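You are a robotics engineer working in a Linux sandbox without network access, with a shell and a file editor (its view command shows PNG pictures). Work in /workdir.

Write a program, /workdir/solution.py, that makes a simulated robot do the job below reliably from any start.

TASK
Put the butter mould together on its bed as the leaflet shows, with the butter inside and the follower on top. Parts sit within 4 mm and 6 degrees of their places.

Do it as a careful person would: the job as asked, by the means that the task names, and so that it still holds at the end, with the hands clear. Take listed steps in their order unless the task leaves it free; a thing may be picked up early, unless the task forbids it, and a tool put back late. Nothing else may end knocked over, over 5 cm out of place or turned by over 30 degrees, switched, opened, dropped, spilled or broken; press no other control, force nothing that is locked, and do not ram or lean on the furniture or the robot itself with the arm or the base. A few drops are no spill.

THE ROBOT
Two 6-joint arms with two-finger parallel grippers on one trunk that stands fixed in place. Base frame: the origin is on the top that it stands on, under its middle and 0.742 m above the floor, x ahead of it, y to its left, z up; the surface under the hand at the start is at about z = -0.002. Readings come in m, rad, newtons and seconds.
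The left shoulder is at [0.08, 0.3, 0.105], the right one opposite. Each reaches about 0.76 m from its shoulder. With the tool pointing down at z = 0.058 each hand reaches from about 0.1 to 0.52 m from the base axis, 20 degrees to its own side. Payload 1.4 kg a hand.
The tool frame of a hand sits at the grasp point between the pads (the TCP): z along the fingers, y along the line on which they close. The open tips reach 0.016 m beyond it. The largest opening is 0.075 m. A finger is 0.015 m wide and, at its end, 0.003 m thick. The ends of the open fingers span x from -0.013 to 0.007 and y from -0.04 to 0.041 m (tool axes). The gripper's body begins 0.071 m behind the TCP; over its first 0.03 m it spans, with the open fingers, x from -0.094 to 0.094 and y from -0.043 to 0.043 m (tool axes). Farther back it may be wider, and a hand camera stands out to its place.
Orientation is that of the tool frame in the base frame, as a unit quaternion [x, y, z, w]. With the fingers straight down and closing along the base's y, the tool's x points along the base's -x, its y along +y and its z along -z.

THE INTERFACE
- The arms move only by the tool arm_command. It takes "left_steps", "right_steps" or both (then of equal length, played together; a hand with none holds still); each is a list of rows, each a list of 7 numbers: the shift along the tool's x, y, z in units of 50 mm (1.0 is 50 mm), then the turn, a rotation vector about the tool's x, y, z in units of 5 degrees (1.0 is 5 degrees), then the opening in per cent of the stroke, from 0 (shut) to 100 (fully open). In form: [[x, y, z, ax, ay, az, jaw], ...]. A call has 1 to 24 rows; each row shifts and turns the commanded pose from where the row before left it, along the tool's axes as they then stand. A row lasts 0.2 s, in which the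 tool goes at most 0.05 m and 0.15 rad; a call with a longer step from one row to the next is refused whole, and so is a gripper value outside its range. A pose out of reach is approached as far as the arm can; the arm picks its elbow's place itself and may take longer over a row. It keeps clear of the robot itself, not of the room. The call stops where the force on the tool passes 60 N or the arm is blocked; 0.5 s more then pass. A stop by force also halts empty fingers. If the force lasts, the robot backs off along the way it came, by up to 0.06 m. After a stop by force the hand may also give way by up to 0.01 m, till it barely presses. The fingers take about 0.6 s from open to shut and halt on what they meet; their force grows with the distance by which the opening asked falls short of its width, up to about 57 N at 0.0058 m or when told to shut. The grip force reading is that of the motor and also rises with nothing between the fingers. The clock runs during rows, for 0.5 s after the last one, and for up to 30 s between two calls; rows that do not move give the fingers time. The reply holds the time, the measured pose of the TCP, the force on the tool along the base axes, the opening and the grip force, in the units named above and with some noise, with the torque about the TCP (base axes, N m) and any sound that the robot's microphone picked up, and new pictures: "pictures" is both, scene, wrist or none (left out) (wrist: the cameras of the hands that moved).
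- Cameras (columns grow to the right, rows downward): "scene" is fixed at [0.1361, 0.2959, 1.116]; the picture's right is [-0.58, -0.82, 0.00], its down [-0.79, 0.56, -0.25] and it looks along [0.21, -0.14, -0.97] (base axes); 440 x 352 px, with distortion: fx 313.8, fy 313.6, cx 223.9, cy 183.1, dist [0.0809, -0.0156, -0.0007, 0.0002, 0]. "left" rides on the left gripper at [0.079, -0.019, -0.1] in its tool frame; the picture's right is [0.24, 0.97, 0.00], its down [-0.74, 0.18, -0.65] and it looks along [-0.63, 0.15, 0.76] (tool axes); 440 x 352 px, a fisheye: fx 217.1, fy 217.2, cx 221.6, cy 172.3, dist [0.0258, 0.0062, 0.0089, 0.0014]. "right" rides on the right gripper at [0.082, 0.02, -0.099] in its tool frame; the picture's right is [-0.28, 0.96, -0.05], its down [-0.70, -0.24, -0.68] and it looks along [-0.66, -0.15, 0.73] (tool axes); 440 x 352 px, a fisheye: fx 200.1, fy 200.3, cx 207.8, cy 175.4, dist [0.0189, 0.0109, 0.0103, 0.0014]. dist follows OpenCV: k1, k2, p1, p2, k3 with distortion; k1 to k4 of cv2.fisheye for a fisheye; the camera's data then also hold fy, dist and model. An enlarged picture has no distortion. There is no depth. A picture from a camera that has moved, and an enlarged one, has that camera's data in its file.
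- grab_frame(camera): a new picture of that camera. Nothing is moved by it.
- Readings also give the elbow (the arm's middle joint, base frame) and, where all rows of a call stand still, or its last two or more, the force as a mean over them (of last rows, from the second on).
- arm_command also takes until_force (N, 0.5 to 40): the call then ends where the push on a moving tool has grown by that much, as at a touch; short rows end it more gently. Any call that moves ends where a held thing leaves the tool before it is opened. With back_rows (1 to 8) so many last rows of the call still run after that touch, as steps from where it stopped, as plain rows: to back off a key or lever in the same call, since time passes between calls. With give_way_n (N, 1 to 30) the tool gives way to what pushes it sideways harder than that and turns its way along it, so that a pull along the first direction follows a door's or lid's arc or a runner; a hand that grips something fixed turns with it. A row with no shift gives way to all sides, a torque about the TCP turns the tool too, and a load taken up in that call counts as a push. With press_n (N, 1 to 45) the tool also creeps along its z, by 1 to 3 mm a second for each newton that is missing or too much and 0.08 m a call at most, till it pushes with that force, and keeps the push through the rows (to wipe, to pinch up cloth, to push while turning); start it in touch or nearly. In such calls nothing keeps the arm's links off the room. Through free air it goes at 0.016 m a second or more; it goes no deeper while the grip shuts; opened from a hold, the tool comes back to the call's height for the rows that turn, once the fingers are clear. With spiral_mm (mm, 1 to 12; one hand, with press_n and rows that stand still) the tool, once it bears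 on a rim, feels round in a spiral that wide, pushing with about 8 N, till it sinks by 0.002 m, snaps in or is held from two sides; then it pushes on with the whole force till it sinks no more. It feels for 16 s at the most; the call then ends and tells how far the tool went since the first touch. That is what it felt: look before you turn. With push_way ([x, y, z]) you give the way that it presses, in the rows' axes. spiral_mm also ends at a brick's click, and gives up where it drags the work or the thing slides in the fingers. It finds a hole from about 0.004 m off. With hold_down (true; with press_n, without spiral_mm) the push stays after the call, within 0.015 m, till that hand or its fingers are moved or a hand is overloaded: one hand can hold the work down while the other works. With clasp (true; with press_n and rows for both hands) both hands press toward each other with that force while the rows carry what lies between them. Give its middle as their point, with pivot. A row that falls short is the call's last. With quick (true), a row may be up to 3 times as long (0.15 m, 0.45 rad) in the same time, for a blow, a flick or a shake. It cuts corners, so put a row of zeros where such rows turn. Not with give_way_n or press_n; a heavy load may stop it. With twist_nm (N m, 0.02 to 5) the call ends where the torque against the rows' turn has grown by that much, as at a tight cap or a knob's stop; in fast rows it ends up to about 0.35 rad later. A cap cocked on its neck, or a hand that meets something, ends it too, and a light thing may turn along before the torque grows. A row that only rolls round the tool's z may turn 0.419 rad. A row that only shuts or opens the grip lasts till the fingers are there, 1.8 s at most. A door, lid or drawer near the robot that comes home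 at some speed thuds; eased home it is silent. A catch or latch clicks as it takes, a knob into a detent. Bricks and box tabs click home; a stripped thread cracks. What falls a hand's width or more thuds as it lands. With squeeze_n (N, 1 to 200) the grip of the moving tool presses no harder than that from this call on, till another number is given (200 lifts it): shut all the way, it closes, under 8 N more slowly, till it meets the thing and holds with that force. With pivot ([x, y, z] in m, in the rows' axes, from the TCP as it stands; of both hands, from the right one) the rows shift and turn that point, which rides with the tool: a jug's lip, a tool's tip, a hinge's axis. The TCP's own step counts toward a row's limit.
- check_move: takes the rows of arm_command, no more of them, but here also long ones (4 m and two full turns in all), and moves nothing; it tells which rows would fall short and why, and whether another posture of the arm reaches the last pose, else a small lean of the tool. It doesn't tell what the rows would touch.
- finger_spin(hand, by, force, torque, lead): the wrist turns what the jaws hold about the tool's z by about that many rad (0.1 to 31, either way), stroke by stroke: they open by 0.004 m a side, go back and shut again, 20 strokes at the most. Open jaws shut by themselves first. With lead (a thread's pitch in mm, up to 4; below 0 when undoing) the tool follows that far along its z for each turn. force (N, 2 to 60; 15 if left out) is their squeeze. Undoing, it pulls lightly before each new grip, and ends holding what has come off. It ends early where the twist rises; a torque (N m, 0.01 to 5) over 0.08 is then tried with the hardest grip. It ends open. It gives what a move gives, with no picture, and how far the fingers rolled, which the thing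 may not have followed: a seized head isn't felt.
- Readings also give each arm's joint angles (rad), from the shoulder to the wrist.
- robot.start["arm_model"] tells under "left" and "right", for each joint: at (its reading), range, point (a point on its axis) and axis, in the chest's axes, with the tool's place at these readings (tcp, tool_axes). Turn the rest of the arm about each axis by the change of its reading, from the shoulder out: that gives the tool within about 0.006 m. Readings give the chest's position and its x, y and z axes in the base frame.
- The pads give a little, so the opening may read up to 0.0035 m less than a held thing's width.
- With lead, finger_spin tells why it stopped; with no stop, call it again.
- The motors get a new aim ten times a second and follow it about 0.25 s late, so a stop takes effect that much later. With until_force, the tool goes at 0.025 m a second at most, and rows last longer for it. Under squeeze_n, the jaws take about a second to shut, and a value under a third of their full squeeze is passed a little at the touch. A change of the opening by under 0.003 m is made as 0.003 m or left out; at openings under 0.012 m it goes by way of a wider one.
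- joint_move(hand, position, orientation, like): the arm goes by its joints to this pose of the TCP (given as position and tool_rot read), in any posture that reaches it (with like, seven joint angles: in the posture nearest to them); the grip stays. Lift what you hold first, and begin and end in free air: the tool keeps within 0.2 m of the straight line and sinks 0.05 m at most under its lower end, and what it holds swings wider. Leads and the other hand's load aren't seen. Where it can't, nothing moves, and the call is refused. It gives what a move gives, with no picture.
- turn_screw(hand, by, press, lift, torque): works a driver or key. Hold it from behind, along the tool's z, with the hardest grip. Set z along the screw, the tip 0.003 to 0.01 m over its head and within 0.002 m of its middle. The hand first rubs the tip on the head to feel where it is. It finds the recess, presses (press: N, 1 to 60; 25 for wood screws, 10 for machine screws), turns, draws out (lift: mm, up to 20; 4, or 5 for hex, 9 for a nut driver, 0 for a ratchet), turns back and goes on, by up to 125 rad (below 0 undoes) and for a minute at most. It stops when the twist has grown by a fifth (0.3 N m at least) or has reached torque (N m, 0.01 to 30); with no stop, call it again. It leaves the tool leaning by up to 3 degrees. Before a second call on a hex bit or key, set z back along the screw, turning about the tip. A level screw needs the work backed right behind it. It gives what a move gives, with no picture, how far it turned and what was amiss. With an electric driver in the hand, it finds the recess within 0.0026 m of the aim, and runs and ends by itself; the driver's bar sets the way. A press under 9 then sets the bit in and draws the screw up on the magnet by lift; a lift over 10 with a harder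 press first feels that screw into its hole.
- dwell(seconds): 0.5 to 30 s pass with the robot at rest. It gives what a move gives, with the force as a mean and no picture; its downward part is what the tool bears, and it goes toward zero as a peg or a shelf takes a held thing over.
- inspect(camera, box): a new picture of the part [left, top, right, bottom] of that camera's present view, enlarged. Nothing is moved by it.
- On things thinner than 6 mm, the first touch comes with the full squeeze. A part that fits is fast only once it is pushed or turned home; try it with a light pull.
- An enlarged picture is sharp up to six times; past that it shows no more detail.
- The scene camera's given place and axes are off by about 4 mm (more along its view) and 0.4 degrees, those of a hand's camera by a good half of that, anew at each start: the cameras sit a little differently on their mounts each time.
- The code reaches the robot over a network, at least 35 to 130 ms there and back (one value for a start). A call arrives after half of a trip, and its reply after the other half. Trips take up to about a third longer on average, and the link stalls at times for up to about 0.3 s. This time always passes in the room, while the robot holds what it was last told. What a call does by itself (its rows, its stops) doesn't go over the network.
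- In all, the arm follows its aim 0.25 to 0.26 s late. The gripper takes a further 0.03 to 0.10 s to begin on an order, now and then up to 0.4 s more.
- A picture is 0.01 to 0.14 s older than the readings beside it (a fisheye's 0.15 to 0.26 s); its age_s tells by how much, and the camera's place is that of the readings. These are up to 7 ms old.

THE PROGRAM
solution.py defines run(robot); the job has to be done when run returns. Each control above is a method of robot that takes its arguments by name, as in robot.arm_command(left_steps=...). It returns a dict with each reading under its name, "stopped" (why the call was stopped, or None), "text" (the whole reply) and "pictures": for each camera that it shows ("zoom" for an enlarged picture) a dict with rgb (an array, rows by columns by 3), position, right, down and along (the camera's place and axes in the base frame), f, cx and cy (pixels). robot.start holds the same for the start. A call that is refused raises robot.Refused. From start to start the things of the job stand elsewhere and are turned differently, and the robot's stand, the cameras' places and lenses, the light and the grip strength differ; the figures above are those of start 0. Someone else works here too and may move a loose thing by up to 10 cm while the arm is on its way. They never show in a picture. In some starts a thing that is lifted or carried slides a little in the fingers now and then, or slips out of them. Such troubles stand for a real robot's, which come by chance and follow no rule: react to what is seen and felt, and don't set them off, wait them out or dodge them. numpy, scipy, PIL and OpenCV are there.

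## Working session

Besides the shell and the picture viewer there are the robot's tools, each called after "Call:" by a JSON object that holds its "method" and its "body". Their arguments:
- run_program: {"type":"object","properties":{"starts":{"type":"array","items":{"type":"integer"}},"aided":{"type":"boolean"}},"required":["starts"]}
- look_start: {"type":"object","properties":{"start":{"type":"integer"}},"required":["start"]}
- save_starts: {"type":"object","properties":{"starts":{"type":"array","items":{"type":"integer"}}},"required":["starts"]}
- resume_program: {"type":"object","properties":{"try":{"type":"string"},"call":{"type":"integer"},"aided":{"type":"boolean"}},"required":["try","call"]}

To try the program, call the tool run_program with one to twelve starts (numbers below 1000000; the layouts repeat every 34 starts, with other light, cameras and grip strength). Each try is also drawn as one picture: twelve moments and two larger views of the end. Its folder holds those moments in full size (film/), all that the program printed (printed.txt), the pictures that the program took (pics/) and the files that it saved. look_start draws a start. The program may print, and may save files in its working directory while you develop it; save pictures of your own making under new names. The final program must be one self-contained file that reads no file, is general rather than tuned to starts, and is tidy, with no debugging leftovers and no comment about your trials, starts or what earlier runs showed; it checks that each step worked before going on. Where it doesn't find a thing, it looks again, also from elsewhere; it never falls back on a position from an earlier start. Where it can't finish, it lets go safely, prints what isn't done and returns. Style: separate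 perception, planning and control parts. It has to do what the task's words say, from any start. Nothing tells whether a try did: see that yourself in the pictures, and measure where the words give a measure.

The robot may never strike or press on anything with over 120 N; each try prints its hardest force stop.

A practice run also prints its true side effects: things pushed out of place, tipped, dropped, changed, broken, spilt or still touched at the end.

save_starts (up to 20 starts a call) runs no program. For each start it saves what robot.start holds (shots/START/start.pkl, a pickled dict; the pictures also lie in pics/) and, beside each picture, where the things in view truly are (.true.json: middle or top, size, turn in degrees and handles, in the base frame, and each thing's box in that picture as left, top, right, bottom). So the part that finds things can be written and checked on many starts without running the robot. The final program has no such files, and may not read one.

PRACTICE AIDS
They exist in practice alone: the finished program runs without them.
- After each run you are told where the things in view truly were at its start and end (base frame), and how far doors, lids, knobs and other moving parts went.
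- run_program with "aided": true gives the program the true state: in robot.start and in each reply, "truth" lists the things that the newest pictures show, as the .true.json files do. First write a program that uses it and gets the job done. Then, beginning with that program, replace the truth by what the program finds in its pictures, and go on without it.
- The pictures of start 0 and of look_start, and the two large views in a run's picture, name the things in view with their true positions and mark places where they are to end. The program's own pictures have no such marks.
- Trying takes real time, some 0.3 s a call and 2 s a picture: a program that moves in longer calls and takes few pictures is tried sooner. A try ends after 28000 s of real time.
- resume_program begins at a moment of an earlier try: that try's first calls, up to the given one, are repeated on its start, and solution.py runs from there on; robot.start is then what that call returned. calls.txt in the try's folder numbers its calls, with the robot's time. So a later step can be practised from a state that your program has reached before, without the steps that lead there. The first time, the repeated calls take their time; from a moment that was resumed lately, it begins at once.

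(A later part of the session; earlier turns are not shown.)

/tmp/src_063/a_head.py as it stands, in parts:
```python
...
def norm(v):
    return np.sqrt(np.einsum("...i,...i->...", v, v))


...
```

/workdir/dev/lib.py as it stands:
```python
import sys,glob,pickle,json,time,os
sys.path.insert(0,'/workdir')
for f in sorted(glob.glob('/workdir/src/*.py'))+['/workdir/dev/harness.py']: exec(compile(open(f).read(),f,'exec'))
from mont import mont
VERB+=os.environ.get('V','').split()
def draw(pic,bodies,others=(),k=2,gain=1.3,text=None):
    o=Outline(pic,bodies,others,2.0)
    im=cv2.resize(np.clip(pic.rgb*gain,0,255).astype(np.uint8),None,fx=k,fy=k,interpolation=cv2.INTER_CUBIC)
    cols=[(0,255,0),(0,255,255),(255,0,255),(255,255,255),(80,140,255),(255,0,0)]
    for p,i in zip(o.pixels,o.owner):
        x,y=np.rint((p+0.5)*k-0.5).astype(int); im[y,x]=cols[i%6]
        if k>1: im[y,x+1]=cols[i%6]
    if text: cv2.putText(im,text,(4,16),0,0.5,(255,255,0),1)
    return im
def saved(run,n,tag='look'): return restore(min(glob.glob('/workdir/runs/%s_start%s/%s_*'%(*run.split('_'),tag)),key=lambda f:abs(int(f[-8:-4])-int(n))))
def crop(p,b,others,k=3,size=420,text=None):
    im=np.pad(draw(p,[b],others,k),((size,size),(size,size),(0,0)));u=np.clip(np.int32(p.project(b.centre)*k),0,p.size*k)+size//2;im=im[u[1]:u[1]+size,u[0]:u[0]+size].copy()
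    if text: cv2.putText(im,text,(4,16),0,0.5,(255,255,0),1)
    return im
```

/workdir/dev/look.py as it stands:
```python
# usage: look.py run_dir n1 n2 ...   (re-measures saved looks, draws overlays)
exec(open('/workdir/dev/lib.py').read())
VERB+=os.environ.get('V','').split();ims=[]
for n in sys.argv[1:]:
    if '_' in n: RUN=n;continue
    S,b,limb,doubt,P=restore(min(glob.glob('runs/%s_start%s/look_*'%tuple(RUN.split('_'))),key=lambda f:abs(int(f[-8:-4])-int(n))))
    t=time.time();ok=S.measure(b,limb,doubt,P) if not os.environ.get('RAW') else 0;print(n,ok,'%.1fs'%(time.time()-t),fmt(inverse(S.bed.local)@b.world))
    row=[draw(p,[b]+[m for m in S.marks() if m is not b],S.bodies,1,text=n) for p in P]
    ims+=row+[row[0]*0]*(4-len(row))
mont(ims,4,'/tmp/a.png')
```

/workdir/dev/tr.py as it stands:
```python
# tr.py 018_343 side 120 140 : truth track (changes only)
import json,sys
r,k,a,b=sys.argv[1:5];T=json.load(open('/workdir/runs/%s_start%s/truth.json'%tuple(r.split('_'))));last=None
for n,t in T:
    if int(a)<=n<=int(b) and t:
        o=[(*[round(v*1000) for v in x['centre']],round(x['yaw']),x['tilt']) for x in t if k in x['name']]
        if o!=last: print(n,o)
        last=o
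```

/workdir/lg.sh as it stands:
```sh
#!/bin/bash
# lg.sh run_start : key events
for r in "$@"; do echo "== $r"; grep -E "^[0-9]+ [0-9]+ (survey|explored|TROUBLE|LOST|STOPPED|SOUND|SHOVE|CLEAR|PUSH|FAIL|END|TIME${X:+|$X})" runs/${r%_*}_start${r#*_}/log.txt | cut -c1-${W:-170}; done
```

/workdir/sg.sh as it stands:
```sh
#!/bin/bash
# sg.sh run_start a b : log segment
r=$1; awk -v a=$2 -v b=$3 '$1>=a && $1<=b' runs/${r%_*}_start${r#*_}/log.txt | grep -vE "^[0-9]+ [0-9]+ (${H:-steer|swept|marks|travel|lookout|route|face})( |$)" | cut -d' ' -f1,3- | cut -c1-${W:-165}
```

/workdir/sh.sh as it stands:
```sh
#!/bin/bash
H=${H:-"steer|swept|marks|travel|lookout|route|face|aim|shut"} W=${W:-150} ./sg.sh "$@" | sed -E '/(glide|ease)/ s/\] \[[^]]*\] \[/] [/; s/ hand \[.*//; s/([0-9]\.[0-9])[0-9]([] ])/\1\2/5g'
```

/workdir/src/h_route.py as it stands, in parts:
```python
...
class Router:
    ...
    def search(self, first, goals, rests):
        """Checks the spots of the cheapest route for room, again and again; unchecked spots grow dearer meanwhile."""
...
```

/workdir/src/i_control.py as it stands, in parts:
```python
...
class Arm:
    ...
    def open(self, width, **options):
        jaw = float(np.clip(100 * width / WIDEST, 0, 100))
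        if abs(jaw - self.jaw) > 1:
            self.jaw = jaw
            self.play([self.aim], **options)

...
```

View /tmp/a.png

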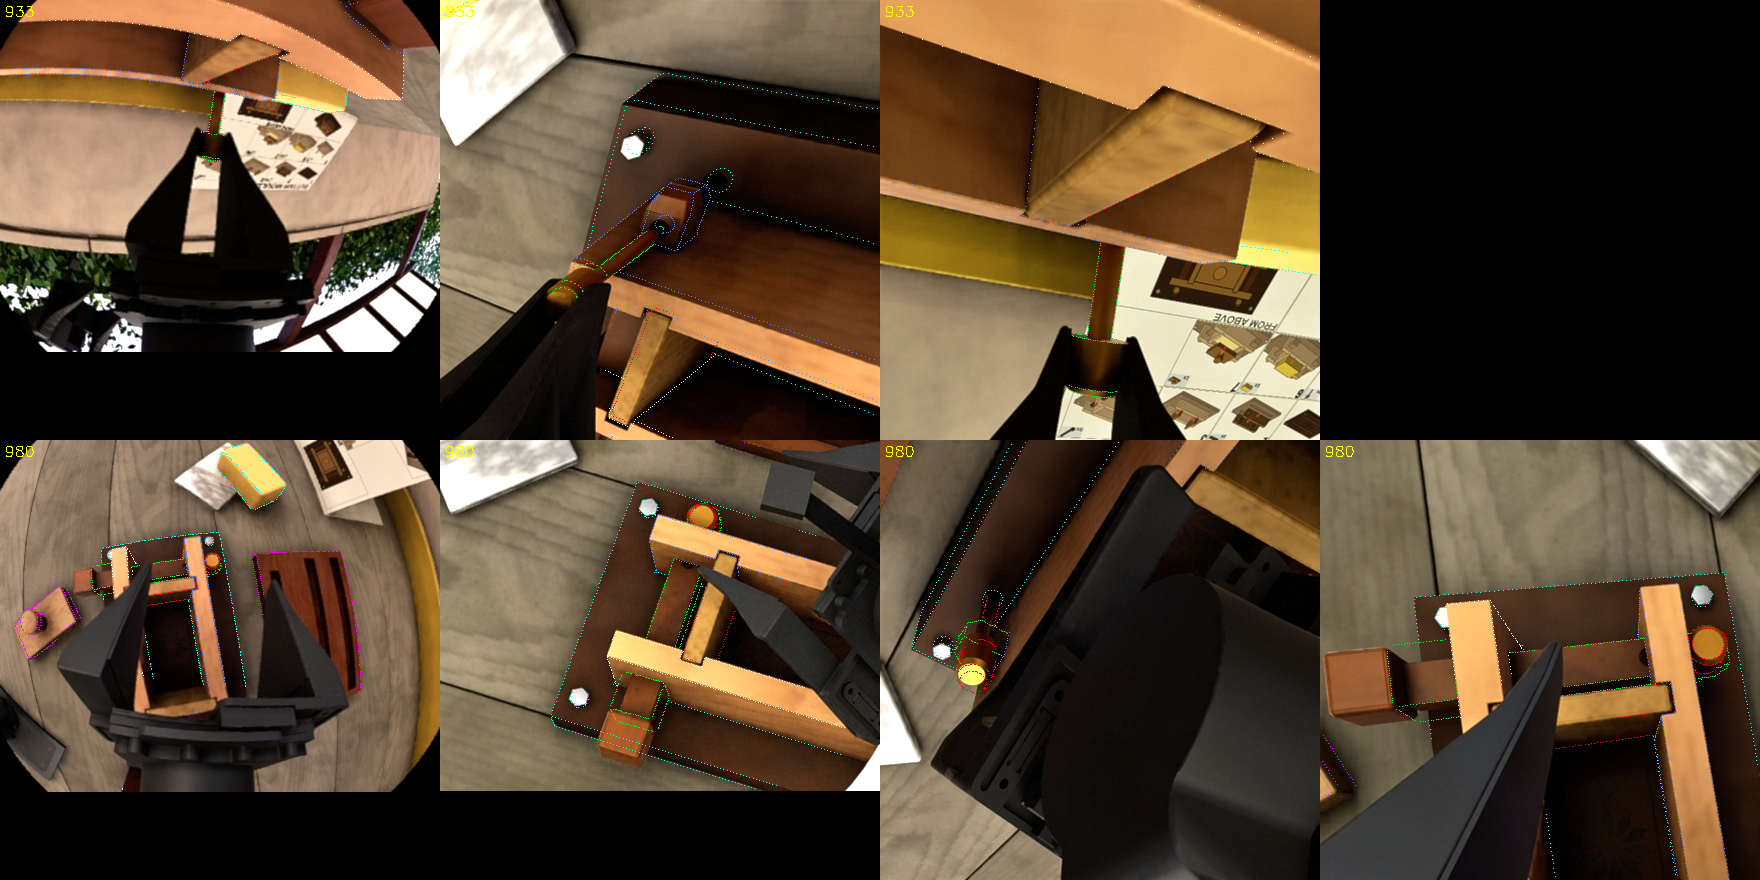

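```bash
cd /workdir && python - <<'EOF'
import glob,re,numpy as np
from scipy.spatial.transform import Rotation as R
for f in sorted(glob.glob('runs/0[2-6]*/log.txt')):
    s=None
    for l in open(f):
        if ' SHOVE ' in l: s=l
        elif 'TROUBLE' in l or ' PUSH' in l: s=None
        elif ' pushed ' in l and s:
            a,b=[np.array(x.split(),float) for x in re.findall('<([^>]*)>',s)];e=np.array(re.search(r'\[(.*)\]',l)[1].split(),float)
            A,B=[R.from_rotvec(x[3:],degrees=True) for x in(a,b)];C=B*R.from_rotvec(e[3:],degrees=True)
            print(f[5:17],s.split()[3],'pred %.0f'%(B*A.inv()).as_rotvec(degrees=True)[2],'got %.0f'%(C*A.inv()).as_rotvec(degrees=True)[2],'shift %.0f err %.0f'%(np.linalg.norm(b[:2]-a[:2]),np.linalg.norm(e[:3])));s=None
EOF
X="LEG|BRING|placed" W=135 ./lg.sh 066_500 | sed -n '/^379/,/^8[0-9][0-9]/p'
```

```text
025_start345 bar pred -11 got 0 shift 45 err 14
046_start342 butter pred 16 got 6 shift 13 err 12
052_start366 pin pred -19 got -4 shift 19 err 11
052_start366 pin pred -19 got -16 shift 19 err 6
052_start404 butter pred -40 got -28 shift 18 err 11
065_start430 butter pred -19 got -18 shift 8 err 1
065_start438 butter pred -40 got -31 shift 18 err 15
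065_start438 butter pred -17 got -5 shift 14 err 2
065_start444 butter pred 0 got -5 shift 45 err 5
066_start485 butter pred -19 got -18 shift 8 err 5
066_start498 butter pred -41 got -39 shift 31 err 4
066_start506 bar pred 17 got 24 shift 23 err 11
066_start506 butter pred -37 got -10 shift 32 err 25
066_start506 butter pred -37 got -6 shift 33 err 27
066_start506 butter pred -40 got -24 shift 18 err 18
066_start506 butter pred -17 got -7 shift 13 err 4
066_start506 butter pred -17 got -7 shift 13 err 7
379 834 PUSH bar 25.92 right 0.50
401 873 LEG bar left 5.60 <-0.5 0.0 19.2 -0.0 -170.0 -0.0> <227.4 -162.0 -1.6 -0.5 0.6 -172.8> <192.1 72.1 -1.3 0.0 0.0 45.0>
404 885 TROUBLE no free way for the left arm
414 911 LEG bar left 6.04 <-0.5 0.0 19.2 -0.0 -170.0 -0.0> <226.9 -161.9 -1.3 -0.2 0.2 -172.8> <260.0 133.5 -1.3 -0.0 -0.0 -90.0>
435 951 BRING False 5.35 <-0.5 -0.2 17.8 -1.3 -171.3 1.1> <260.0 133.5 -1.3 -0.0 -0.0 -90.0>
455 984 placed bar True [0.12 0.02 -0.14] 0.40
461 991 LEG bar right 2.49 <0.0 -1.8 29.3 -116.4 -116.4 -20.5> <259.8 134.0 -2.2 -0.3 -0.1 -89.9> <261.5 -301.7 40.4 0.0 0.0 10.4>
483 1024 BRING False 1.86 <-0.2 -1.6 31.1 -116.3 -116.4 -22.3> <274.3 -299.4 40.4 0.0 0.0 10.4>
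483 1031 TROUBLE no free way for the right arm
491 1044 BRING False 2.30 <-0.1 -1.4 31.3 -116.6 -116.2 -21.7> <261.5 -301.7 40.4 0.0 0.0 10.4>
493 1056 TROUBLE no free way for the right arm
499 1066 BRING False 2.28 <0.1 -1.1 32.1 -116.7 -115.8 -21.0> <261.5 -301.7 40.4 0.0 0.0 10.4>
499 1069 TROUBLE no free way for the right arm
505 1082 BRING False 0.09 <0.2 -1.1 32.1 -116.6 -115.7 -21.0> <126.1 58.3 -1.3 0.0 0.0 75.0>
526 1116 placed bar True [0.04 -0.09 1.13] 0.30
531 1127 LEG bar right 3.77 <0.0 -5.8 28.4 124.7 124.7 -5.4> <128.2 57.0 -1.0 -1.4 -1.3 75.6> <261.5 -301.7 40.4 0.0 0.0 10.4>
553 1160 BRING False 2.83 <0.0 -5.6 30.0 125.9 123.9 -4.9> <274.3 -299.4 40.4 0.0 0.0 10.4>
586 1228 placed bar True [-0.75 0.47 -0.04] 0.66
592 1237 PUSH bar 15.84 right 0.55
616 1389 LEG pin right 5.48 <9.9 -0.0 -1.9 -121.6 0.0 132.7> <381.4 -437.0 7.0 85.5 -50.7 92.8> <440.0 -379.7 8.0 -63.7 -63.7 -72.7>
641 1439 BRING False 4.58 <9.9 -0.2 -1.3 120.6 0.1 -133.6> <187.6 69.8 8.0 102.3 -27.4 116.7>
660 1473 placed pin True [0.56 0.02 -0.04] 0.36
665 1531 LEG pin right 1.95 <7.8 -0.0 6.4 -166.3 0.0 68.9> <190.0 74.9 8.7 104.8 -23.8 119.7> <365.7 -127.3 83.9 -2.2 -0.2 -169.6>
683 1573 BRING False 1.64 <8.1 -0.1 6.6 165.9 1.0 -68.8> <365.7 -127.3 83.9 -2.2 -0.2 -169.6>
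705 1620 placed pin True [-1.71 1.06 0.35] 2.94
711 1698 LEG pin right 7.71 <1.9 0.0 -45.3 0.0 -5.0 0.0> <156.6 -402.4 10.0 3.5 -157.5 0.7> <301.8 95.3 141.4 -10.0 140.8 60.9>
718 1735 TROUBLE the pin is not where it was
728 1800 LEG pin right 7.79 <2.4 -0.6 -45.1 -28.7 3.8 162.7> <155.3 -404.9 8.6 11.5 -152.3 2.8> <220.3 92.6 95.8 -114.9 36.4 -8.9>
734 1832 TROUBLE the pin is not where it was
743 1913 LEG pin right 7.92 <0.9 1.6 -45.3 2.6 -4.5 60.0> <156.5 -404.0 7.4 4.9 -157.0 1.0> <284.2 -29.1 134.0 -14.9 141.4 24.9>
761 1950 TROUBLE the fingers missed the pin
776 1968 LOST pin <156.0 -403.5 8.5 4.1 -163.1 -4.5>
804 1998 explored []
```

```bash
cd /workdir; export OMP_NUM_THREADS=1; python dev/tr.py 066_500 "brass" 0 900 | cut -c1-120 | head -14; X="LEG|BRING|placed" W=135 ./lg.sh 066_500 | sed -n '/^804/,/^9[0-9][0-9]/p' | head -8; ./sh.sh 066_500 711 762 | grep look | cut -c1-130; python dev/look.py 066_500 718 728 755
```

```text
0 [(173, -424, 6, -161, 82), (380, -422, 6, 30, 82)]
114 [(380, -422, 6, 30, 82)]
144 [(173, -424, 6, -161, 82), (380, -422, 6, 30, 82)]
437 [(380, -422, 6, 30, 82)]
445 [(173, -424, 6, -161, 82), (380, -422, 6, 30, 82)]
458 [(380, -422, 6, 30, 82)]
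464 [(173, -424, 6, -161, 82), (380, -422, 6, 30, 82)]
637 [(173, -424, 6, -161, 82), (381, -422, 44, 30, 82)]
642 [(173, -424, 6, -161, 82), (381, -422, 44, 31, 82)]
644 [(173, -424, 6, -161, 82), (226, 49, 32, 58, 89)]
645 [(173, -424, 6, -161, 82), (179, 77, 45, 60, 83)]
649 [(173, -424, 6, -161, 82), (180, 79, 47, 60, 82)]
650 [(173, -424, 6, -161, 82), (179, 77, 13, 60, 82)]
651 [(173, -424, 6, -161, 82), (180, 77, 13, 60, 82)]
804 1998 explored []
804 2041 LEG pin right 9.86 <10.0 0.0 -0.8 0.0 -80.0 0.0> <156.2 -403.2 7.2 -49.0 -70.7 -56.7> <212.4 60.2 8.0 -21.6 -80.5 -24.6>
825 2089 BRING False 6.60 <9.6 0.2 0.4 0.2 -80.1 -0.0> <194.7 -230.4 8.0 -53.4 -69.6 -60.9>
848 2130 placed pin True [0.15 -0.60 0.18] 0.08
854 2145 LEG pin right 4.01 <8.3 -0.0 5.7 -163.1 0.0 76.1> <194.0 -230.5 8.3 -53.0 -69.1 -61.1> <393.3 -277.5 83.9 -2.2 -0.2 -169.6>
874 2181 BRING False 2.30 <7.9 -0.2 4.9 -163.7 0.9 74.7> <393.3 -277.5 83.9 -2.2 -0.2 -169.6>
897 2218 placed pin True [0.38 -0.29 -0.05] 0.38
903 2226 LEG butter right 2.39 <4.9 -0.0 43.7 -173.9 0.0 46.6> <372.2 153.5 -0.3 -0.8 0.2 -120.1> <327.8 -211.9 52.7 0.0 0.0 -79.6>
711 look pin  4 0.52 125 0.19 0.00 all 0.56 body [-0.7 1.3 0.1 0.1 -0.4 0.0]
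718 look pin  2 0.13 280 0.42 1.00 all 0.41 body [0.5 -1.6 0.5 -0.9 -2.1 0.1]
728 look pin  3 0.25 458 0.38 1.00 all 0.39 body [0.7 -2.4 1.7 2.7 4.6 -0.0]
734 look pin  3 0.18 332 0.62 1.00 all 0.33 body [-2.1 0.3 0.2 3.3 0.4 -0.1]
743 look pin  3 0.24 460 0.71 1.00 all 0.32 body [-1.7 0.7 0.5 -1.9 -4.4 -0.3]
749 look pin  3 0.27 404 0.66 1.00 all 0.40 body [0.4 -0.1 -0.4 -2.3 -2.7 0.2]
755 look pin  3 0.29 408 0.66 1.00 all 0.43 body [0.4 0.6 -0.3 -1.3 -3.4 -0.2]
718 False 0.7s <156.4 -202.9 -9.2 106.2 -121.9 21.1>
728 True 0.6s <158.7 -204.6 -10.5 105.0 -119.3 28.2>
755 True 0.3s <157.4 -203.7 -10.7 108.5 -123.9 12.1>
```

View /tmp/a.png

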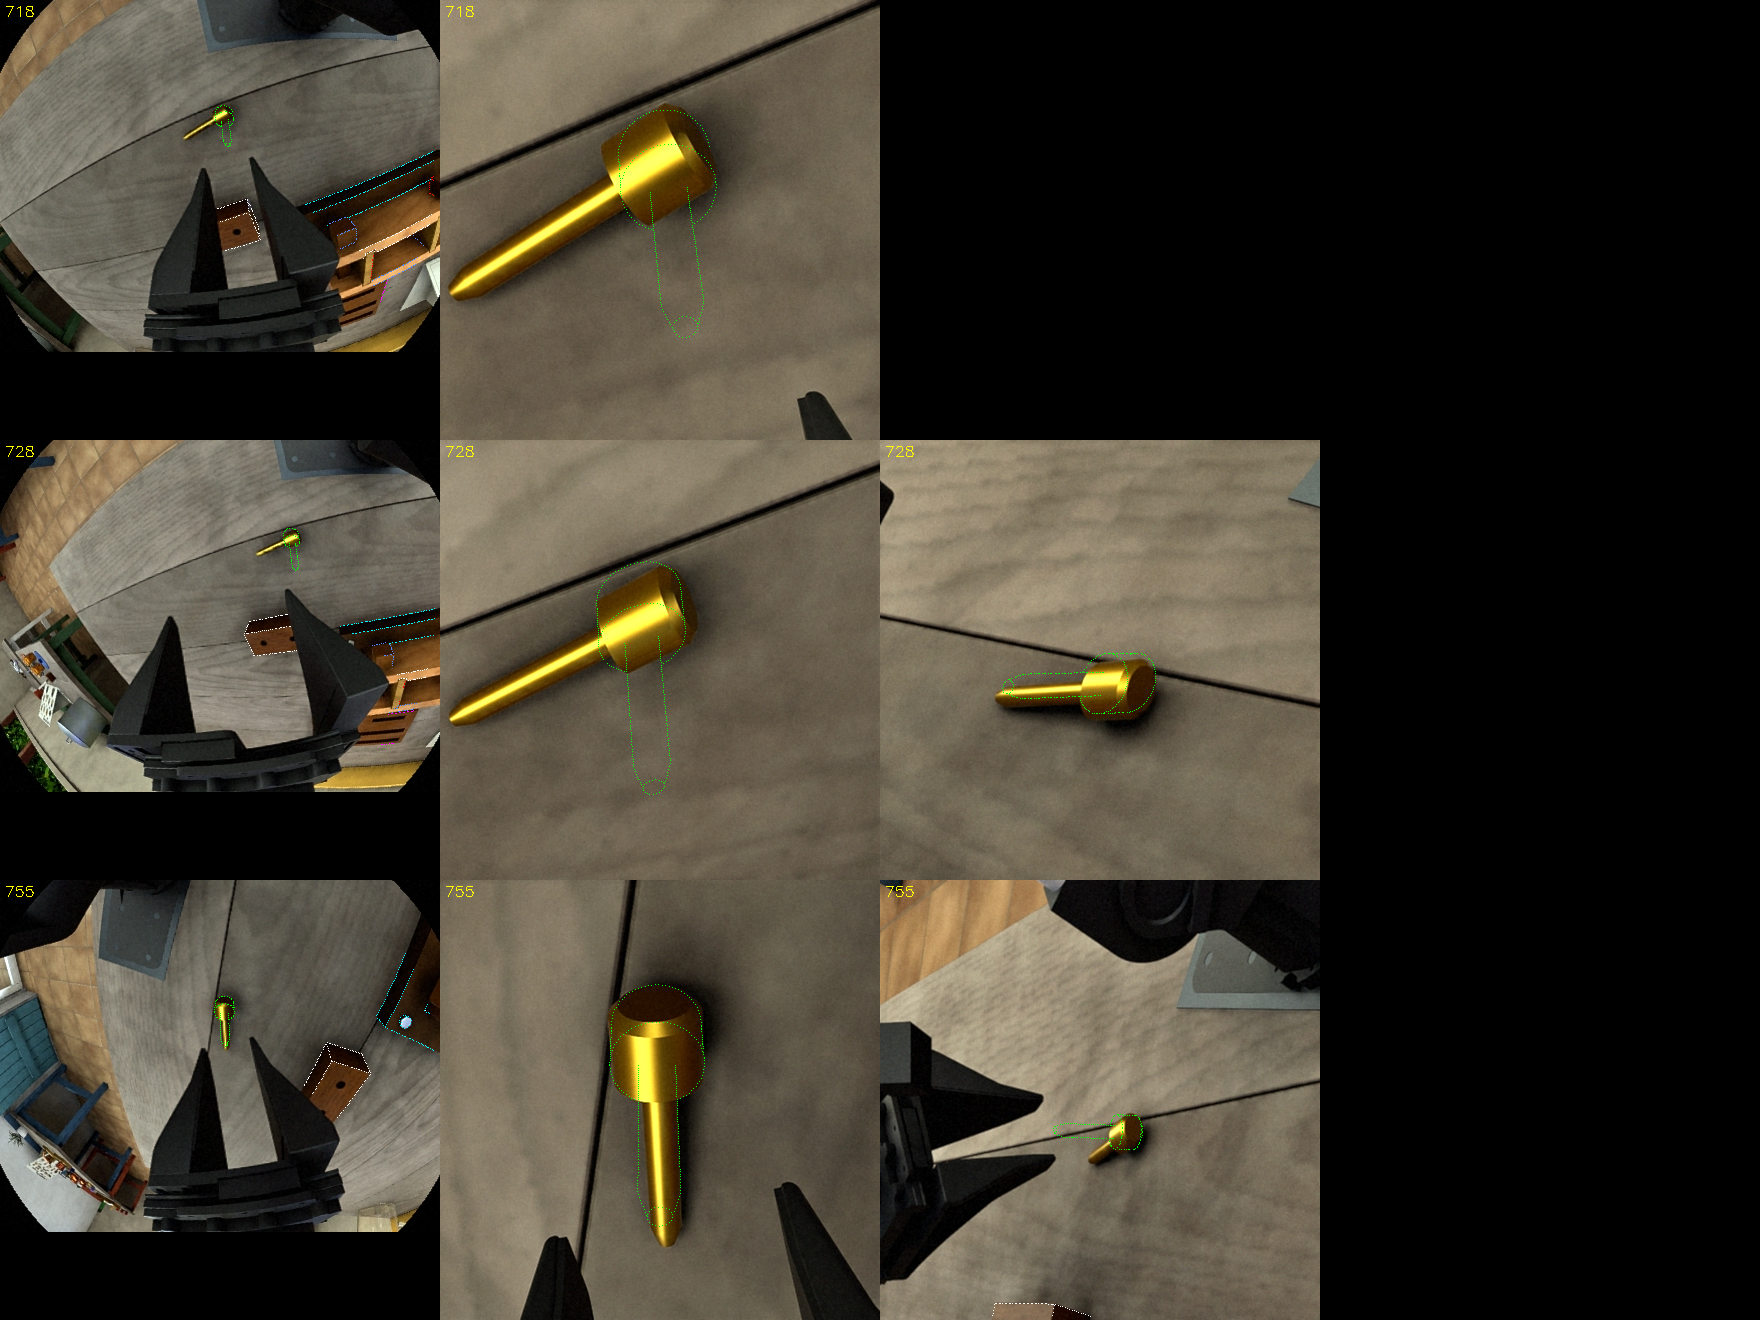

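```bash
cd /workdir && wc src/*.py && cat mk.sh && cat build.py && df -h . | tail -1
```

```text
   196    927   6990 src/a_head.py
   236   1481  12620 src/b_shapes.py
   223   1491  11216 src/c_kit.py
   265   1553  13857 src/d_vision.py
   367   2629  22255 src/e_search.py
   544   3410  30642 src/f_scene.py
   185   1385  11652 src/g_room.py
   518   4195  31683 src/h_route.py
   212   1324  11038 src/i_control.py
   416   2172  21735 src/j_job.py
  3162  20567 173688 total
#!/bin/bash
cd /workdir; echo "${1:-{\}}" > cfg.json; (cat src/*.py dev/harness.py; echo "CFG=$(cat cfg.json)"; cat dev/main.py) > solution.py; python -c "import ast;ast.parse(open('solution.py').read())"
import glob,re,ast
text=''.join(open(f).read() for f in sorted(glob.glob('/workdir/src/*.py')))
out=[l for l in text.split('\n') if not re.match(r'\s*(if .*: )?debug(_save)?\(',l)]
text='\n'.join(out).rstrip()+'\n\n\ndef run(robot):\n    Job(robot).run()\n'
ast.parse(text);assert 'debug' not in text and 'REC' not in text
open('/workdir/solution.py','w').write(text);print(len(out),'lines')
/dev/vda        252G   44G   38G  54% /
```

```bash
cd /workdir && cat src/j_job.py
```

```text
# ======================================================================================
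# The job
# ======================================================================================

class Hands:
    """What the two arms do together: look at things, and take, place and push them."""

    OVERVIEW = dict(right=[(0.2, -0.1, 1.33, 1.42, 0, 0), (0.45, -0.2, 1.25, 1.4, -0.55, 1.5)],
                    left=[(0.5, -0.1, 1.33, 1.42, 0, 0), (1.2, -0.25, 1.6, 1.4, 0.6, -1.85)])
    MORE_VIEWS = [("left", (-0.35, -0.1, 1.4, 1.4, 0.7, -1.15)), ("left", (0.5, -0.1, 1.4, 1.4, 0.6, -1.5)),
                  ("right", (0.9, -0.1, 1.35, 1.4, -0.6, 1.3)), ("left", (0.0, -0.2, 1.3, 1.2, 0.0, 0.0))]

    def __init__(self, robot):
        self.limbs = {hand: Limb(hand, robot.start) for hand in HANDS}
        self.arms = {limb: Arm(robot, limb, self.limbs) for limb in self.limbs.values()}
        self.cameras = Cameras(robot, self.limbs)
        self.scene = Scene(self.cameras)
        self.mould = Mould(self.scene)
        self.butter_slips = 0       # each makes the next grip on it firmer

    def other(self, limb):
        return next(other for other in self.arms if other is not limb)

    def room(self, limb):
        other = self.other(limb)
        return Room(self.scene, limb, limb.held, Room(self.scene, other).bulk([other.posture], other.stance.opening, other.cargo))

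    def travel(self, limb, posture):
        debug("travel", limb.hand, posture)
        self.arms[limb].travel(self.room(limb).path(posture, limb.stance.opening, limb.cargo), 0.8 if limb.held else 1.0)

    # ---- looking ----

    def survey(self):
        """The first look round, from high postures that are safe before anything is known."""
        scene, cameras = self.scene, self.cameras
        for hand, postures in self.OVERVIEW.items():
            self.arms[self.limbs[hand]].visit(postures)
            cameras.measure_mount(hand)
        points = area(scene.WORK_MIDDLE, scene.WORK_RADIUS, scene.level)
        pictures = [cameras.mosaic(name, points) for name in cameras.lenses]
        for hand, posture in self.MORE_VIEWS:
            self.arms[self.limbs[hand]].visit([posture])
            pictures.append(cameras.mosaic(hand, points))
            debug_save("survey", (scene, pictures), None)
            scene.survey(pictures)
            debug("survey", scene.missing(), scene.kit.scale)
            if scene.holder and scene.of_kind("leaflet"):
                break
            pictures = pictures[-2:] + [cameras.mosaic("scene", points)]

    def explore(self):
        """Looks for what is missing, closely, where the table has not been seen well."""
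        points, weights = self.scene.blind_spots()
        free = [limb for limb in self.arms if not limb.held]
        for limb in sorted(free, key=lambda limb: norm(points - limb.kin.foot) @ weights):
            posture, quality = self.room(limb).lookout(points, weights, 0.27, other_eye=self.cameras.fixed.local[:3, 3], inertia=0)
            weights = weights * (1 - 0.8 * quality)
            with contextlib.suppress(*MISHAPS):
                self.post(limb, posture)
        around = np.concatenate([points + step for step in 0.04 * np.vstack([np.eye(3), -np.eye(3)[:2]])])
        pictures = [self.cameras.mosaic(name, around) for name in ["scene"] + [limb.hand for limb in free]]
        debug_save("survey", (self.scene, pictures), self.scene.kit)
        self.scene.survey(pictures)
        debug("explored", self.scene.missing())

    def post(self, limb, posture):
        """Takes an empty hand to a posture from which it is to look."""
        if norm(posture - limb.posture) > 0.01:
            self.travel(limb, posture)
        self.arms[limb].open(WIDEST)

    def watch(self, leg, postures, points):
        """Sends the idle arm out of the way, to where its camera sees the points."""
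        idle, stance = self.other(leg.limb), self.other(leg.limb).stance
        taken = Room(self.scene, leg.limb).bulk(postures + [leg.limb.posture], WIDEST)
        self.post(idle, self.room(idle).lookout(points, np.ones(len(points)), 0.33, taken, self.cameras.fixed.local[:3, 3])[0])
        if idle.stance is not stance:
            self.scene.register(self.cameras.whole(idle.hand))

    def locate(self, part, limb, site=None, shifts=4, turns=3):
        doubt = level_doubt(part, (shifts, shifts, shifts / 2), turns)
        if part is limb.held:
            into = carry(inverse(part.local) @ inverse(PAD))
            askew = np.arccos(np.abs(part.local[1, :3]).max()) / DEG * (part.kind not in ("pin", "follower"))
            doubt = into @ spread((shifts, 0.7, shifts), (1 + askew / 2, 2 * turns, 1.5 + askew / 4)) @ into.T
        if not self.scene.locate(part, limb, doubt, site):
            raise Trouble("the %s is not where it was" % part.kind)

    def examine(self, parts):
        """Looks at some parts from the best places that the hands can take; gives those that were not seen."""
        points = np.concatenate([apply(part.world, part.shape.corners[::5]) for part in parts])
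        points = points[points[:, 2] >= np.median(points[:, 2])] + 0.004 * UP
        limbs = sorted(self.arms, key=lambda limb: norm(points.mean(0) - limb.kin.foot))
        for limb in limbs:
            with contextlib.suppress(*MISHAPS):
                self.post(limb, self.room(limb).lookout(points, np.ones(len(points)), 0.24, None, self.cameras.fixed.local[:3, 3], 0)[0])
        return [part for part in parts if not any(self.scene.locate(part, limb, level_doubt(part, shifts, 0.7 * shifts))
                                                  for limb, shifts in zip(limbs, (2.5, 5)))]

    # ---- handling ----

    def fetch(self, leg):
        """Picks a part up; False if it lies so far from where it was thought to that a new plan is needed."""
        part, limb = leg.part, leg.limb
        self.watch(leg, leg.postures(leg.spot.track) + leg.postures(self.mould.way_out(part)), apply(leg.spot.track[1], dots(part.shape)))
        if not self.grasp(leg):
            return False
        lift = self.mould.way_out(part)
        limb.take(part)
        taken, middle = limb.tool, apply(part.local, part.shape.centre)
        self.arms[limb].glide(lift[0] @ inverse(lift[1]) @ taken, 5 * MM)
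        self.locate(part, limb)
        slide = apply(limb.tool, middle)[2] - part.centre[2]
        if part.kind == "butter" and slide > 4 * MM:
            self.butter_slips += 1
            self.arms[limb].glide(shift(z=slide) @ taken)
            self.release(limb)
        return part is limb.held

    def grasp(self, leg):
        """Closes in on a part, looking on the way, and shuts the fingers on it; False if it has moved too far."""
        part, limb, arm = leg.part, leg.limb, self.arms[leg.limb]
        planned, room = part.world @ leg.grip, Room(self.scene, limb, part)
        openings = np.minimum(leg.width + 2 * np.array([0.011, 0.007, FINGER_GAP]), WIDEST)
        self.travel(limb, limb.kin.solve(planned @ shift(z=-APPROACH)))
        arm.open(max(limb.stance.opening, openings[0]))
        for back, shifts, turns, within in ((0.028, 4, 3, 2 * MM), (0, 2, 2, 1.2 * MM)):
            self.locate(part, limb, shifts=shifts, turns=turns)
            tool = part.world @ leg.grip
            if size_of(twist_between(planned, tool), 0.05) > 0.012 or room.margin(limb.kin.solve(tool @ shift(z=-back))) < 0:
                return False
            arm.open(max(openings, key=lambda opening: min(room.clearance(limb.kin.solve(tool)[None], opening)[0][0], 0.004)))
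            if not back and limb.stance.opening < leg.width + 2 * FINGER_GAP:
                arm.glide(tool @ shift(z=-0.02), 0.7 * MM)
            arm.glide(tool @ shift(z=-back), within)
        if norm(arm.miss()[:3]) > 2 * MM:
            arm.relax()
        if part.kind in ("side", "end") and 0.8 < abs(leg.grip[1, 1]) < 0.995 and lean(part.world) < 15 * DEG:
            self.square_up(leg)
        if part.kind == "butter":
            arm.pinch(leg.width, min(6.5 + 0.6 * self.butter_slips, 8.3))
        else:
            arm.shut(200)
        if not -11 * MM < limb.stance.opening - leg.width < 3 * MM or limb.stance.opening < 3 * MM:
            raise Trouble("the fingers missed the %s" % part.kind)
        return True

    def square_up(self, leg):
        """Leans a board over on its foot till it is square to fingers that have come at it askew."""
        arm, part, closing = self.arms[leg.limb], leg.part, leg.grip[:3, 1]
        leaning, tips = part.local @ turn(x=np.arctan(closing[2] / closing[1])), apply(leg.grip, (0, 0, 0.01))
        arm.open(leg.width + 2 * MM)
        arm.glide(shift(*(apply(leaning, tips) - apply(part.local, tips))) @ part.local @ leg.grip @ shift(z=0.006), 2 * MM)
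        part.local = leaning

    def deliver(self, leg):
        """Leads the held part along its track and lets it go there, unless it has shifted so that a new plan is needed."""
        part, limb, arm, track = leg.part, leg.limb, self.arms[leg.limb], leg.spot.track
        self.watch(leg, leg.postures(track), apply(track[1], dots(part.shape)))
        if self.mould.entered(part)[0] is None:
            self.travel(limb, limb.kin.solve(track[0] @ inverse(part.local)))
        for _ in range(1 if part.kind == "bar" else 2):
            self.locate(part, limb, track[-1])
            if size_of(twist_between(leg.grip, inverse(part.local)), 0.06) > 6 * MM:
                return None
            if leg.relay:
                return self.take_over(leg.relay)
            arm.glide(track[0] @ inverse(part.local), 2 * MM)
            arm.glide(track[1] @ inverse(part.local), 1.2 * MM)
            self.locate(part, limb, track[-1], 1.5, 1)
            arm.glide(track[1] @ inverse(part.local), 1.0 * MM)
            through = all(arm.ease(where @ inverse(part.local)) for where in track[2:])
            arm.relax()
            seen = self.scene.locate(part, limb, level_doubt(part, 1.5, 1.5)) or part.kind != "butter"
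            away, angle = self.mould.offset(part, track[-1])
            debug("placed", part.kind, through, away / MM, angle / DEG)
            if seen and norm(away) < (6 if len(track) == 3 else 4 if through else 2.5) * MM and angle < 6 * DEG:
                return self.release(limb)
            if part.kind != "bar":
                arm.glide(shift(*(track[0] - track[-1])[:3, 3]) @ track[-1] @ inverse(part.local))
        raise Trouble("the %s does not go in" % part.kind)

    def draw_out(self, part):
        """Pulls a held bar out of the mortise that it is in."""
        limb, out = next(limb for limb in self.arms if limb.held is part), self.mould.entered(part)[1]
        if part.kind == "bar" and out is not None:
            if not self.arms[limb].ease(part.world @ shift(out) @ self.scene.kit.at(-128) @ inverse(part.local)):
                raise Trouble("the bar does not come out")

    def take_over(self, leg):
        """Takes a part out of the other hand."""
        giver = self.other(leg.limb)
        if self.grasp(leg):
            giver.let_go()
            leg.limb.take(leg.part)
            self.withdraw(giver)
            self.locate(leg.part, leg.limb)

    def withdraw(self, limb):
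        self.arms[limb].open(limb.stance.opening + 2 * FINGER_GAP + 2 * MM)
        self.arms[limb].glide(limb.tool @ shift(z=-APPROACH))

    def release(self, limb):
        part = limb.held
        limb.let_go()
        self.withdraw(limb)
        seat = self.mould.entered(part)[0]
        if seat is not None and part.kind != "bar":
            self.mould.align(part, seat)
        self.locate(part, limb, shifts=3, turns=2)
        debug("released", part.kind, [(self.mould.offset(part, seat)[0] / MM, self.mould.offset(part, seat)[1] / DEG) for seat in [seat] if seat is not None])

    def push(self, leg):
        """Pushes a part along a track with shut fingers."""
        part, limb, arm, track = leg.part, leg.limb, self.arms[leg.limb], leg.spot.track
        run_up = inverse(track[0]) @ part.local
        self.watch(leg, leg.postures(track) + leg.postures(track[:2]), apply(track[-1], dots(part.shape)))
        arm.shut(200)
        self.travel(limb, limb.kin.solve(track[0] @ leg.grip @ shift(z=-APPROACH)))
        self.locate(part, limb)
        if norm(twist_between(track[0] @ run_up, part.local)[:3]) > 6 * MM:
            return
        arm.glide(track[0] @ leg.grip, 1.5 * MM)
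        all(arm.ease(where @ leg.grip) for where in track[2:])
        arm.relax()
        part.local = limb.tool @ inverse(leg.grip) @ blend(np.eye(4), run_up, -0.3)
        arm.glide(limb.tool @ inverse(leg.grip) @ inverse(run_up) @ leg.grip)
        arm.glide(limb.tool @ shift(z=-APPROACH))
        wayward = 1 if self.mould.entered(part)[0] is not None else 3
        self.locate(part, limb, shifts=4 * wayward, turns=3 * wayward)
        debug("pushed", md(twist_between(track[-1], part.local)))

    def back_off(self, limb):
        """Frees a hand from where a step broke off."""
        arm, part = self.arms[limb], limb.held
        arm.relax()
        arm.await_fingers()
        if part and not limb.still_holds():
            limb.let_go()
            self.scene.lose(part)
            self.butter_slips += part.kind == "butter"
        if limb.held:
            lift = self.mould.way_out(part)
            if gaps_between(self.room(limb).bodies, apply(limb.tool, limb.cargo)).min() < 0.01 or part.centre[2] < 0.05:
                arm.glide(lift[0] @ inverse(lift[1]) @ limb.tool)
            self.locate(part, limb, shifts=8, turns=10)
        elif self.room(limb).clearance(limb.posture[None], limb.stance.opening)[0][0] < 0.01:
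            arm.open(limb.stance.opening + 2 * FINGER_GAP * (arm.jaw == 0))
            arm.glide(limb.tool @ shift(z=-APPROACH))


class Job:
    """Looks, plans and moves, one carry at a time, till every part has been seen in its seat."""

    MOST_STEPS, MOST_SETBACKS, MOST_LOOKS = 100, 10, 8

    def __init__(self, robot):
        self.hands = Hands(robot)
        self.scene, self.mould, self.planner = self.hands.scene, self.hands.mould, Planner(self.hands.scene)
        self.part, self.goals = None, []        # what is being handled, and where it is to go
        self.offers = 0                         # how often it has been taken there with the present grip
        self.block_place = None                 # where the pin holder belongs, if it had to be moved
        self.looks, self.pushes, self.checked = 4, {}, False

    def run(self):
        try:
            self.hands.survey()
            for _ in range(self.MOST_STEPS) if self.scene.bed else ():
                if not self.attempt():
                    break
        except MISHAPS as trouble:
            print("Stopped: %s." % trouble)
        finally:
            self.finish()

    def attempt(self):
        """Does one step, or recovers from it; False when there is no more to do."""
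        try:
            return self.step()
        except MISHAPS as trouble:
            debug("TROUBLE", trouble if isinstance(trouble, Trouble) else traceback.format_exc())
            self.planner.whim += 1
            self.recover()
            if self.planner.whim > self.MOST_SETBACKS:
                raise trouble
            return True

    def recover(self):
        for limb in self.hands.arms:
            limb.setbacks.append(limb.posture)
            with contextlib.suppress(*MISHAPS):
                self.hands.back_off(limb)
        if self.part in self.scene.bodies and not self.part.parent:
            self.check_on(self.part)
        self.looks = 3 * bool(self.scene.lost)

    def check_on(self, body):
        if self.hands.examine([body]):
            self.scene.lose(body)
            self.looks = 3

    def step(self):
        if self.part and self.part.parent:
            return self.bring()
        self.part = None
        self.mould.straighten()
        strays = [body for body in self.scene.bodies if body.misses > 1 and body.kind in Kit.MASSES]
        kind = next((kind for kind in self.mould.undone() if not self.past_mending(kind)), None)
        if strays and kind:
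            self.check_on(strays[0])
        elif self.scene.missing() and (self.looks > 0 or kind and not self.waiting(kind)):
            if self.looks <= -self.MOST_LOOKS:
                return False
            self.looks -= 1
            self.hands.explore()
        elif kind:
            self.checked = False
            self.advance(kind)
        elif self.block_place is not None and self.scene.of_kind("block"):
            goals = [from_above(shift(x, y) @ self.block_place, 100 * np.hypot(x, y))
                     for x, y in itertools.product((-0.015, 0, 0.015), repeat=2)]
            if self.carry(self.planner.carry(self.scene.of_kind("block")[0], goals, True), goals):
                self.block_place = None
        elif not self.checked:
            self.checked = True
            self.hands.examine([part for part in self.scene.bodies if part.kind != "butter" and self.mould.entered(part)[0] is not None])
        else:
            return False
        return True

    def waiting(self, kind):
        return [part for part in self.scene.of_kind(kind) if not self.mould.sits(part)]

    def past_mending(self, kind):
        """Tells whether parts are built in by later ones and have already been pushed in vain."""
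        order = list(self.scene.kit.seats())
        later = [part for other in order[order.index(kind) + 1:] for part in self.scene.of_kind(other)]
        return any(map(self.mould.sits, later)) and all(self.pushes.get(part, 0) >= 2 for part in self.waiting(kind))

    def advance(self, kind):
        """Does one step toward filling the seats of one kind."""
        mould, planner = self.mould, self.planner
        parts = [part for part in self.waiting(kind) if mould.litters(part) and planner.whim < 3] or self.waiting(kind)
        for part in parts:
            seat, out = mould.entered(part)
            if seat is None or mould.stands_free(part) or kind == "bar" and out > 37 * self.scene.kit.mm:
                continue
            if self.pushes.get(part, 0) < 2:
                self.part, self.pushes[part] = part, self.pushes.get(part, 0) + 1
                leg = planner.push_home(part)
                if leg:
                    debug("PUSH", kind, out / MM, leg.limb.hand, leg.cost)
                    return self.hands.push(leg)
        leg = planner.cheapest([planner.carry(part, mould.ways_in(part)) for part in parts])
        cost = leg.cost if leg else np.inf
        for part in parts if cost > planner.DEAR else ():
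            shove = planner.shove(part, cost)
            clearing = planner.clearing(part, mould.ways_in(part), min(cost, shove.cost + planner.DEAR) if shove else cost)
            if clearing:
                debug("CLEAR", kind, cost, clearing[0].part.kind)
                if clearing[0].part.kind == "block" and self.block_place is None:
                    self.block_place = clearing[0].part.local
                return self.carry(*clearing)
            if shove:
                debug("SHOVE", kind, cost, shove.cost, shove.limb.hand, part.world, shove.spot.track[-1])
                self.part = part
                return self.hands.push(shove)
        self.part = parts[0]
        return self.carry(leg, leg and mould.ways_in(leg.part))

    def carry(self, leg, goals):
        if not leg:
            raise Trouble("the hands cannot get at what comes next")
        debug("LEG", leg.part.kind, leg.limb.hand, leg.cost, leg.grip, leg.part.world, leg.spot.track[-1])
        self.part, self.goals, self.offers = leg.part, goals, 0
        return self.hands.fetch(leg) and self.bring()

    def bring(self):
        """Takes the held part toward its goals; where that keeps failing, it is set down for a new grip."""
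        self.offers += 1
        threaded = self.part.kind == "bar" and self.mould.entered(self.part)[0] is not None
        goals = self.mould.ways_in(self.part) if threaded else self.goals
        leg = self.offers < 4 + 2 * threaded and self.planner.carry(self.part, goals, threaded) or self.set_down()
        debug("BRING", bool(leg.relay), leg.cost, leg.grip, leg.spot.track[-1])
        self.pushes.pop(self.part, None)
        self.hands.deliver(leg)
        if self.mould.entered(self.part)[0] is not None:
            self.planner.whim = 0
        return True

    def set_down(self):
        self.hands.draw_out(self.part)
        for rest in (self.scene.kit.rests(self.part.kind)[0], None):
            leg = self.planner.carry(self.part, self.planner.free_spots(self.part, rest=rest), True)
            if leg:
                return leg
        raise Trouble("there is no place to set the %s down" % self.part.kind)

    def finish(self):
        """Leaves the hands empty and clear, and tells what is not done."""
        for limb in self.hands.arms if self.scene.bed else ():
            with contextlib.suppress(*MISHAPS):
                if limb.held:
                    self.hands.deliver(self.set_down())
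            with contextlib.suppress(*MISHAPS):
                if limb.held and self.mould.entered(limb.held)[0] is not None:
                    self.hands.release(limb)
                self.hands.back_off(limb)
        for limb in [limb for limb in self.hands.arms if not limb.held] * 2 if self.scene.bed else ():
            with contextlib.suppress(*MISHAPS):
                self.hands.post(limb, np.array(self.hands.OVERVIEW[limb.hand][0]))
        undone = self.mould.undone() if self.scene.bed else list(self.scene.kit.seats())
        print("Not in place: %s." % ", ".join(undone) if undone else "The mould is put together.")
```

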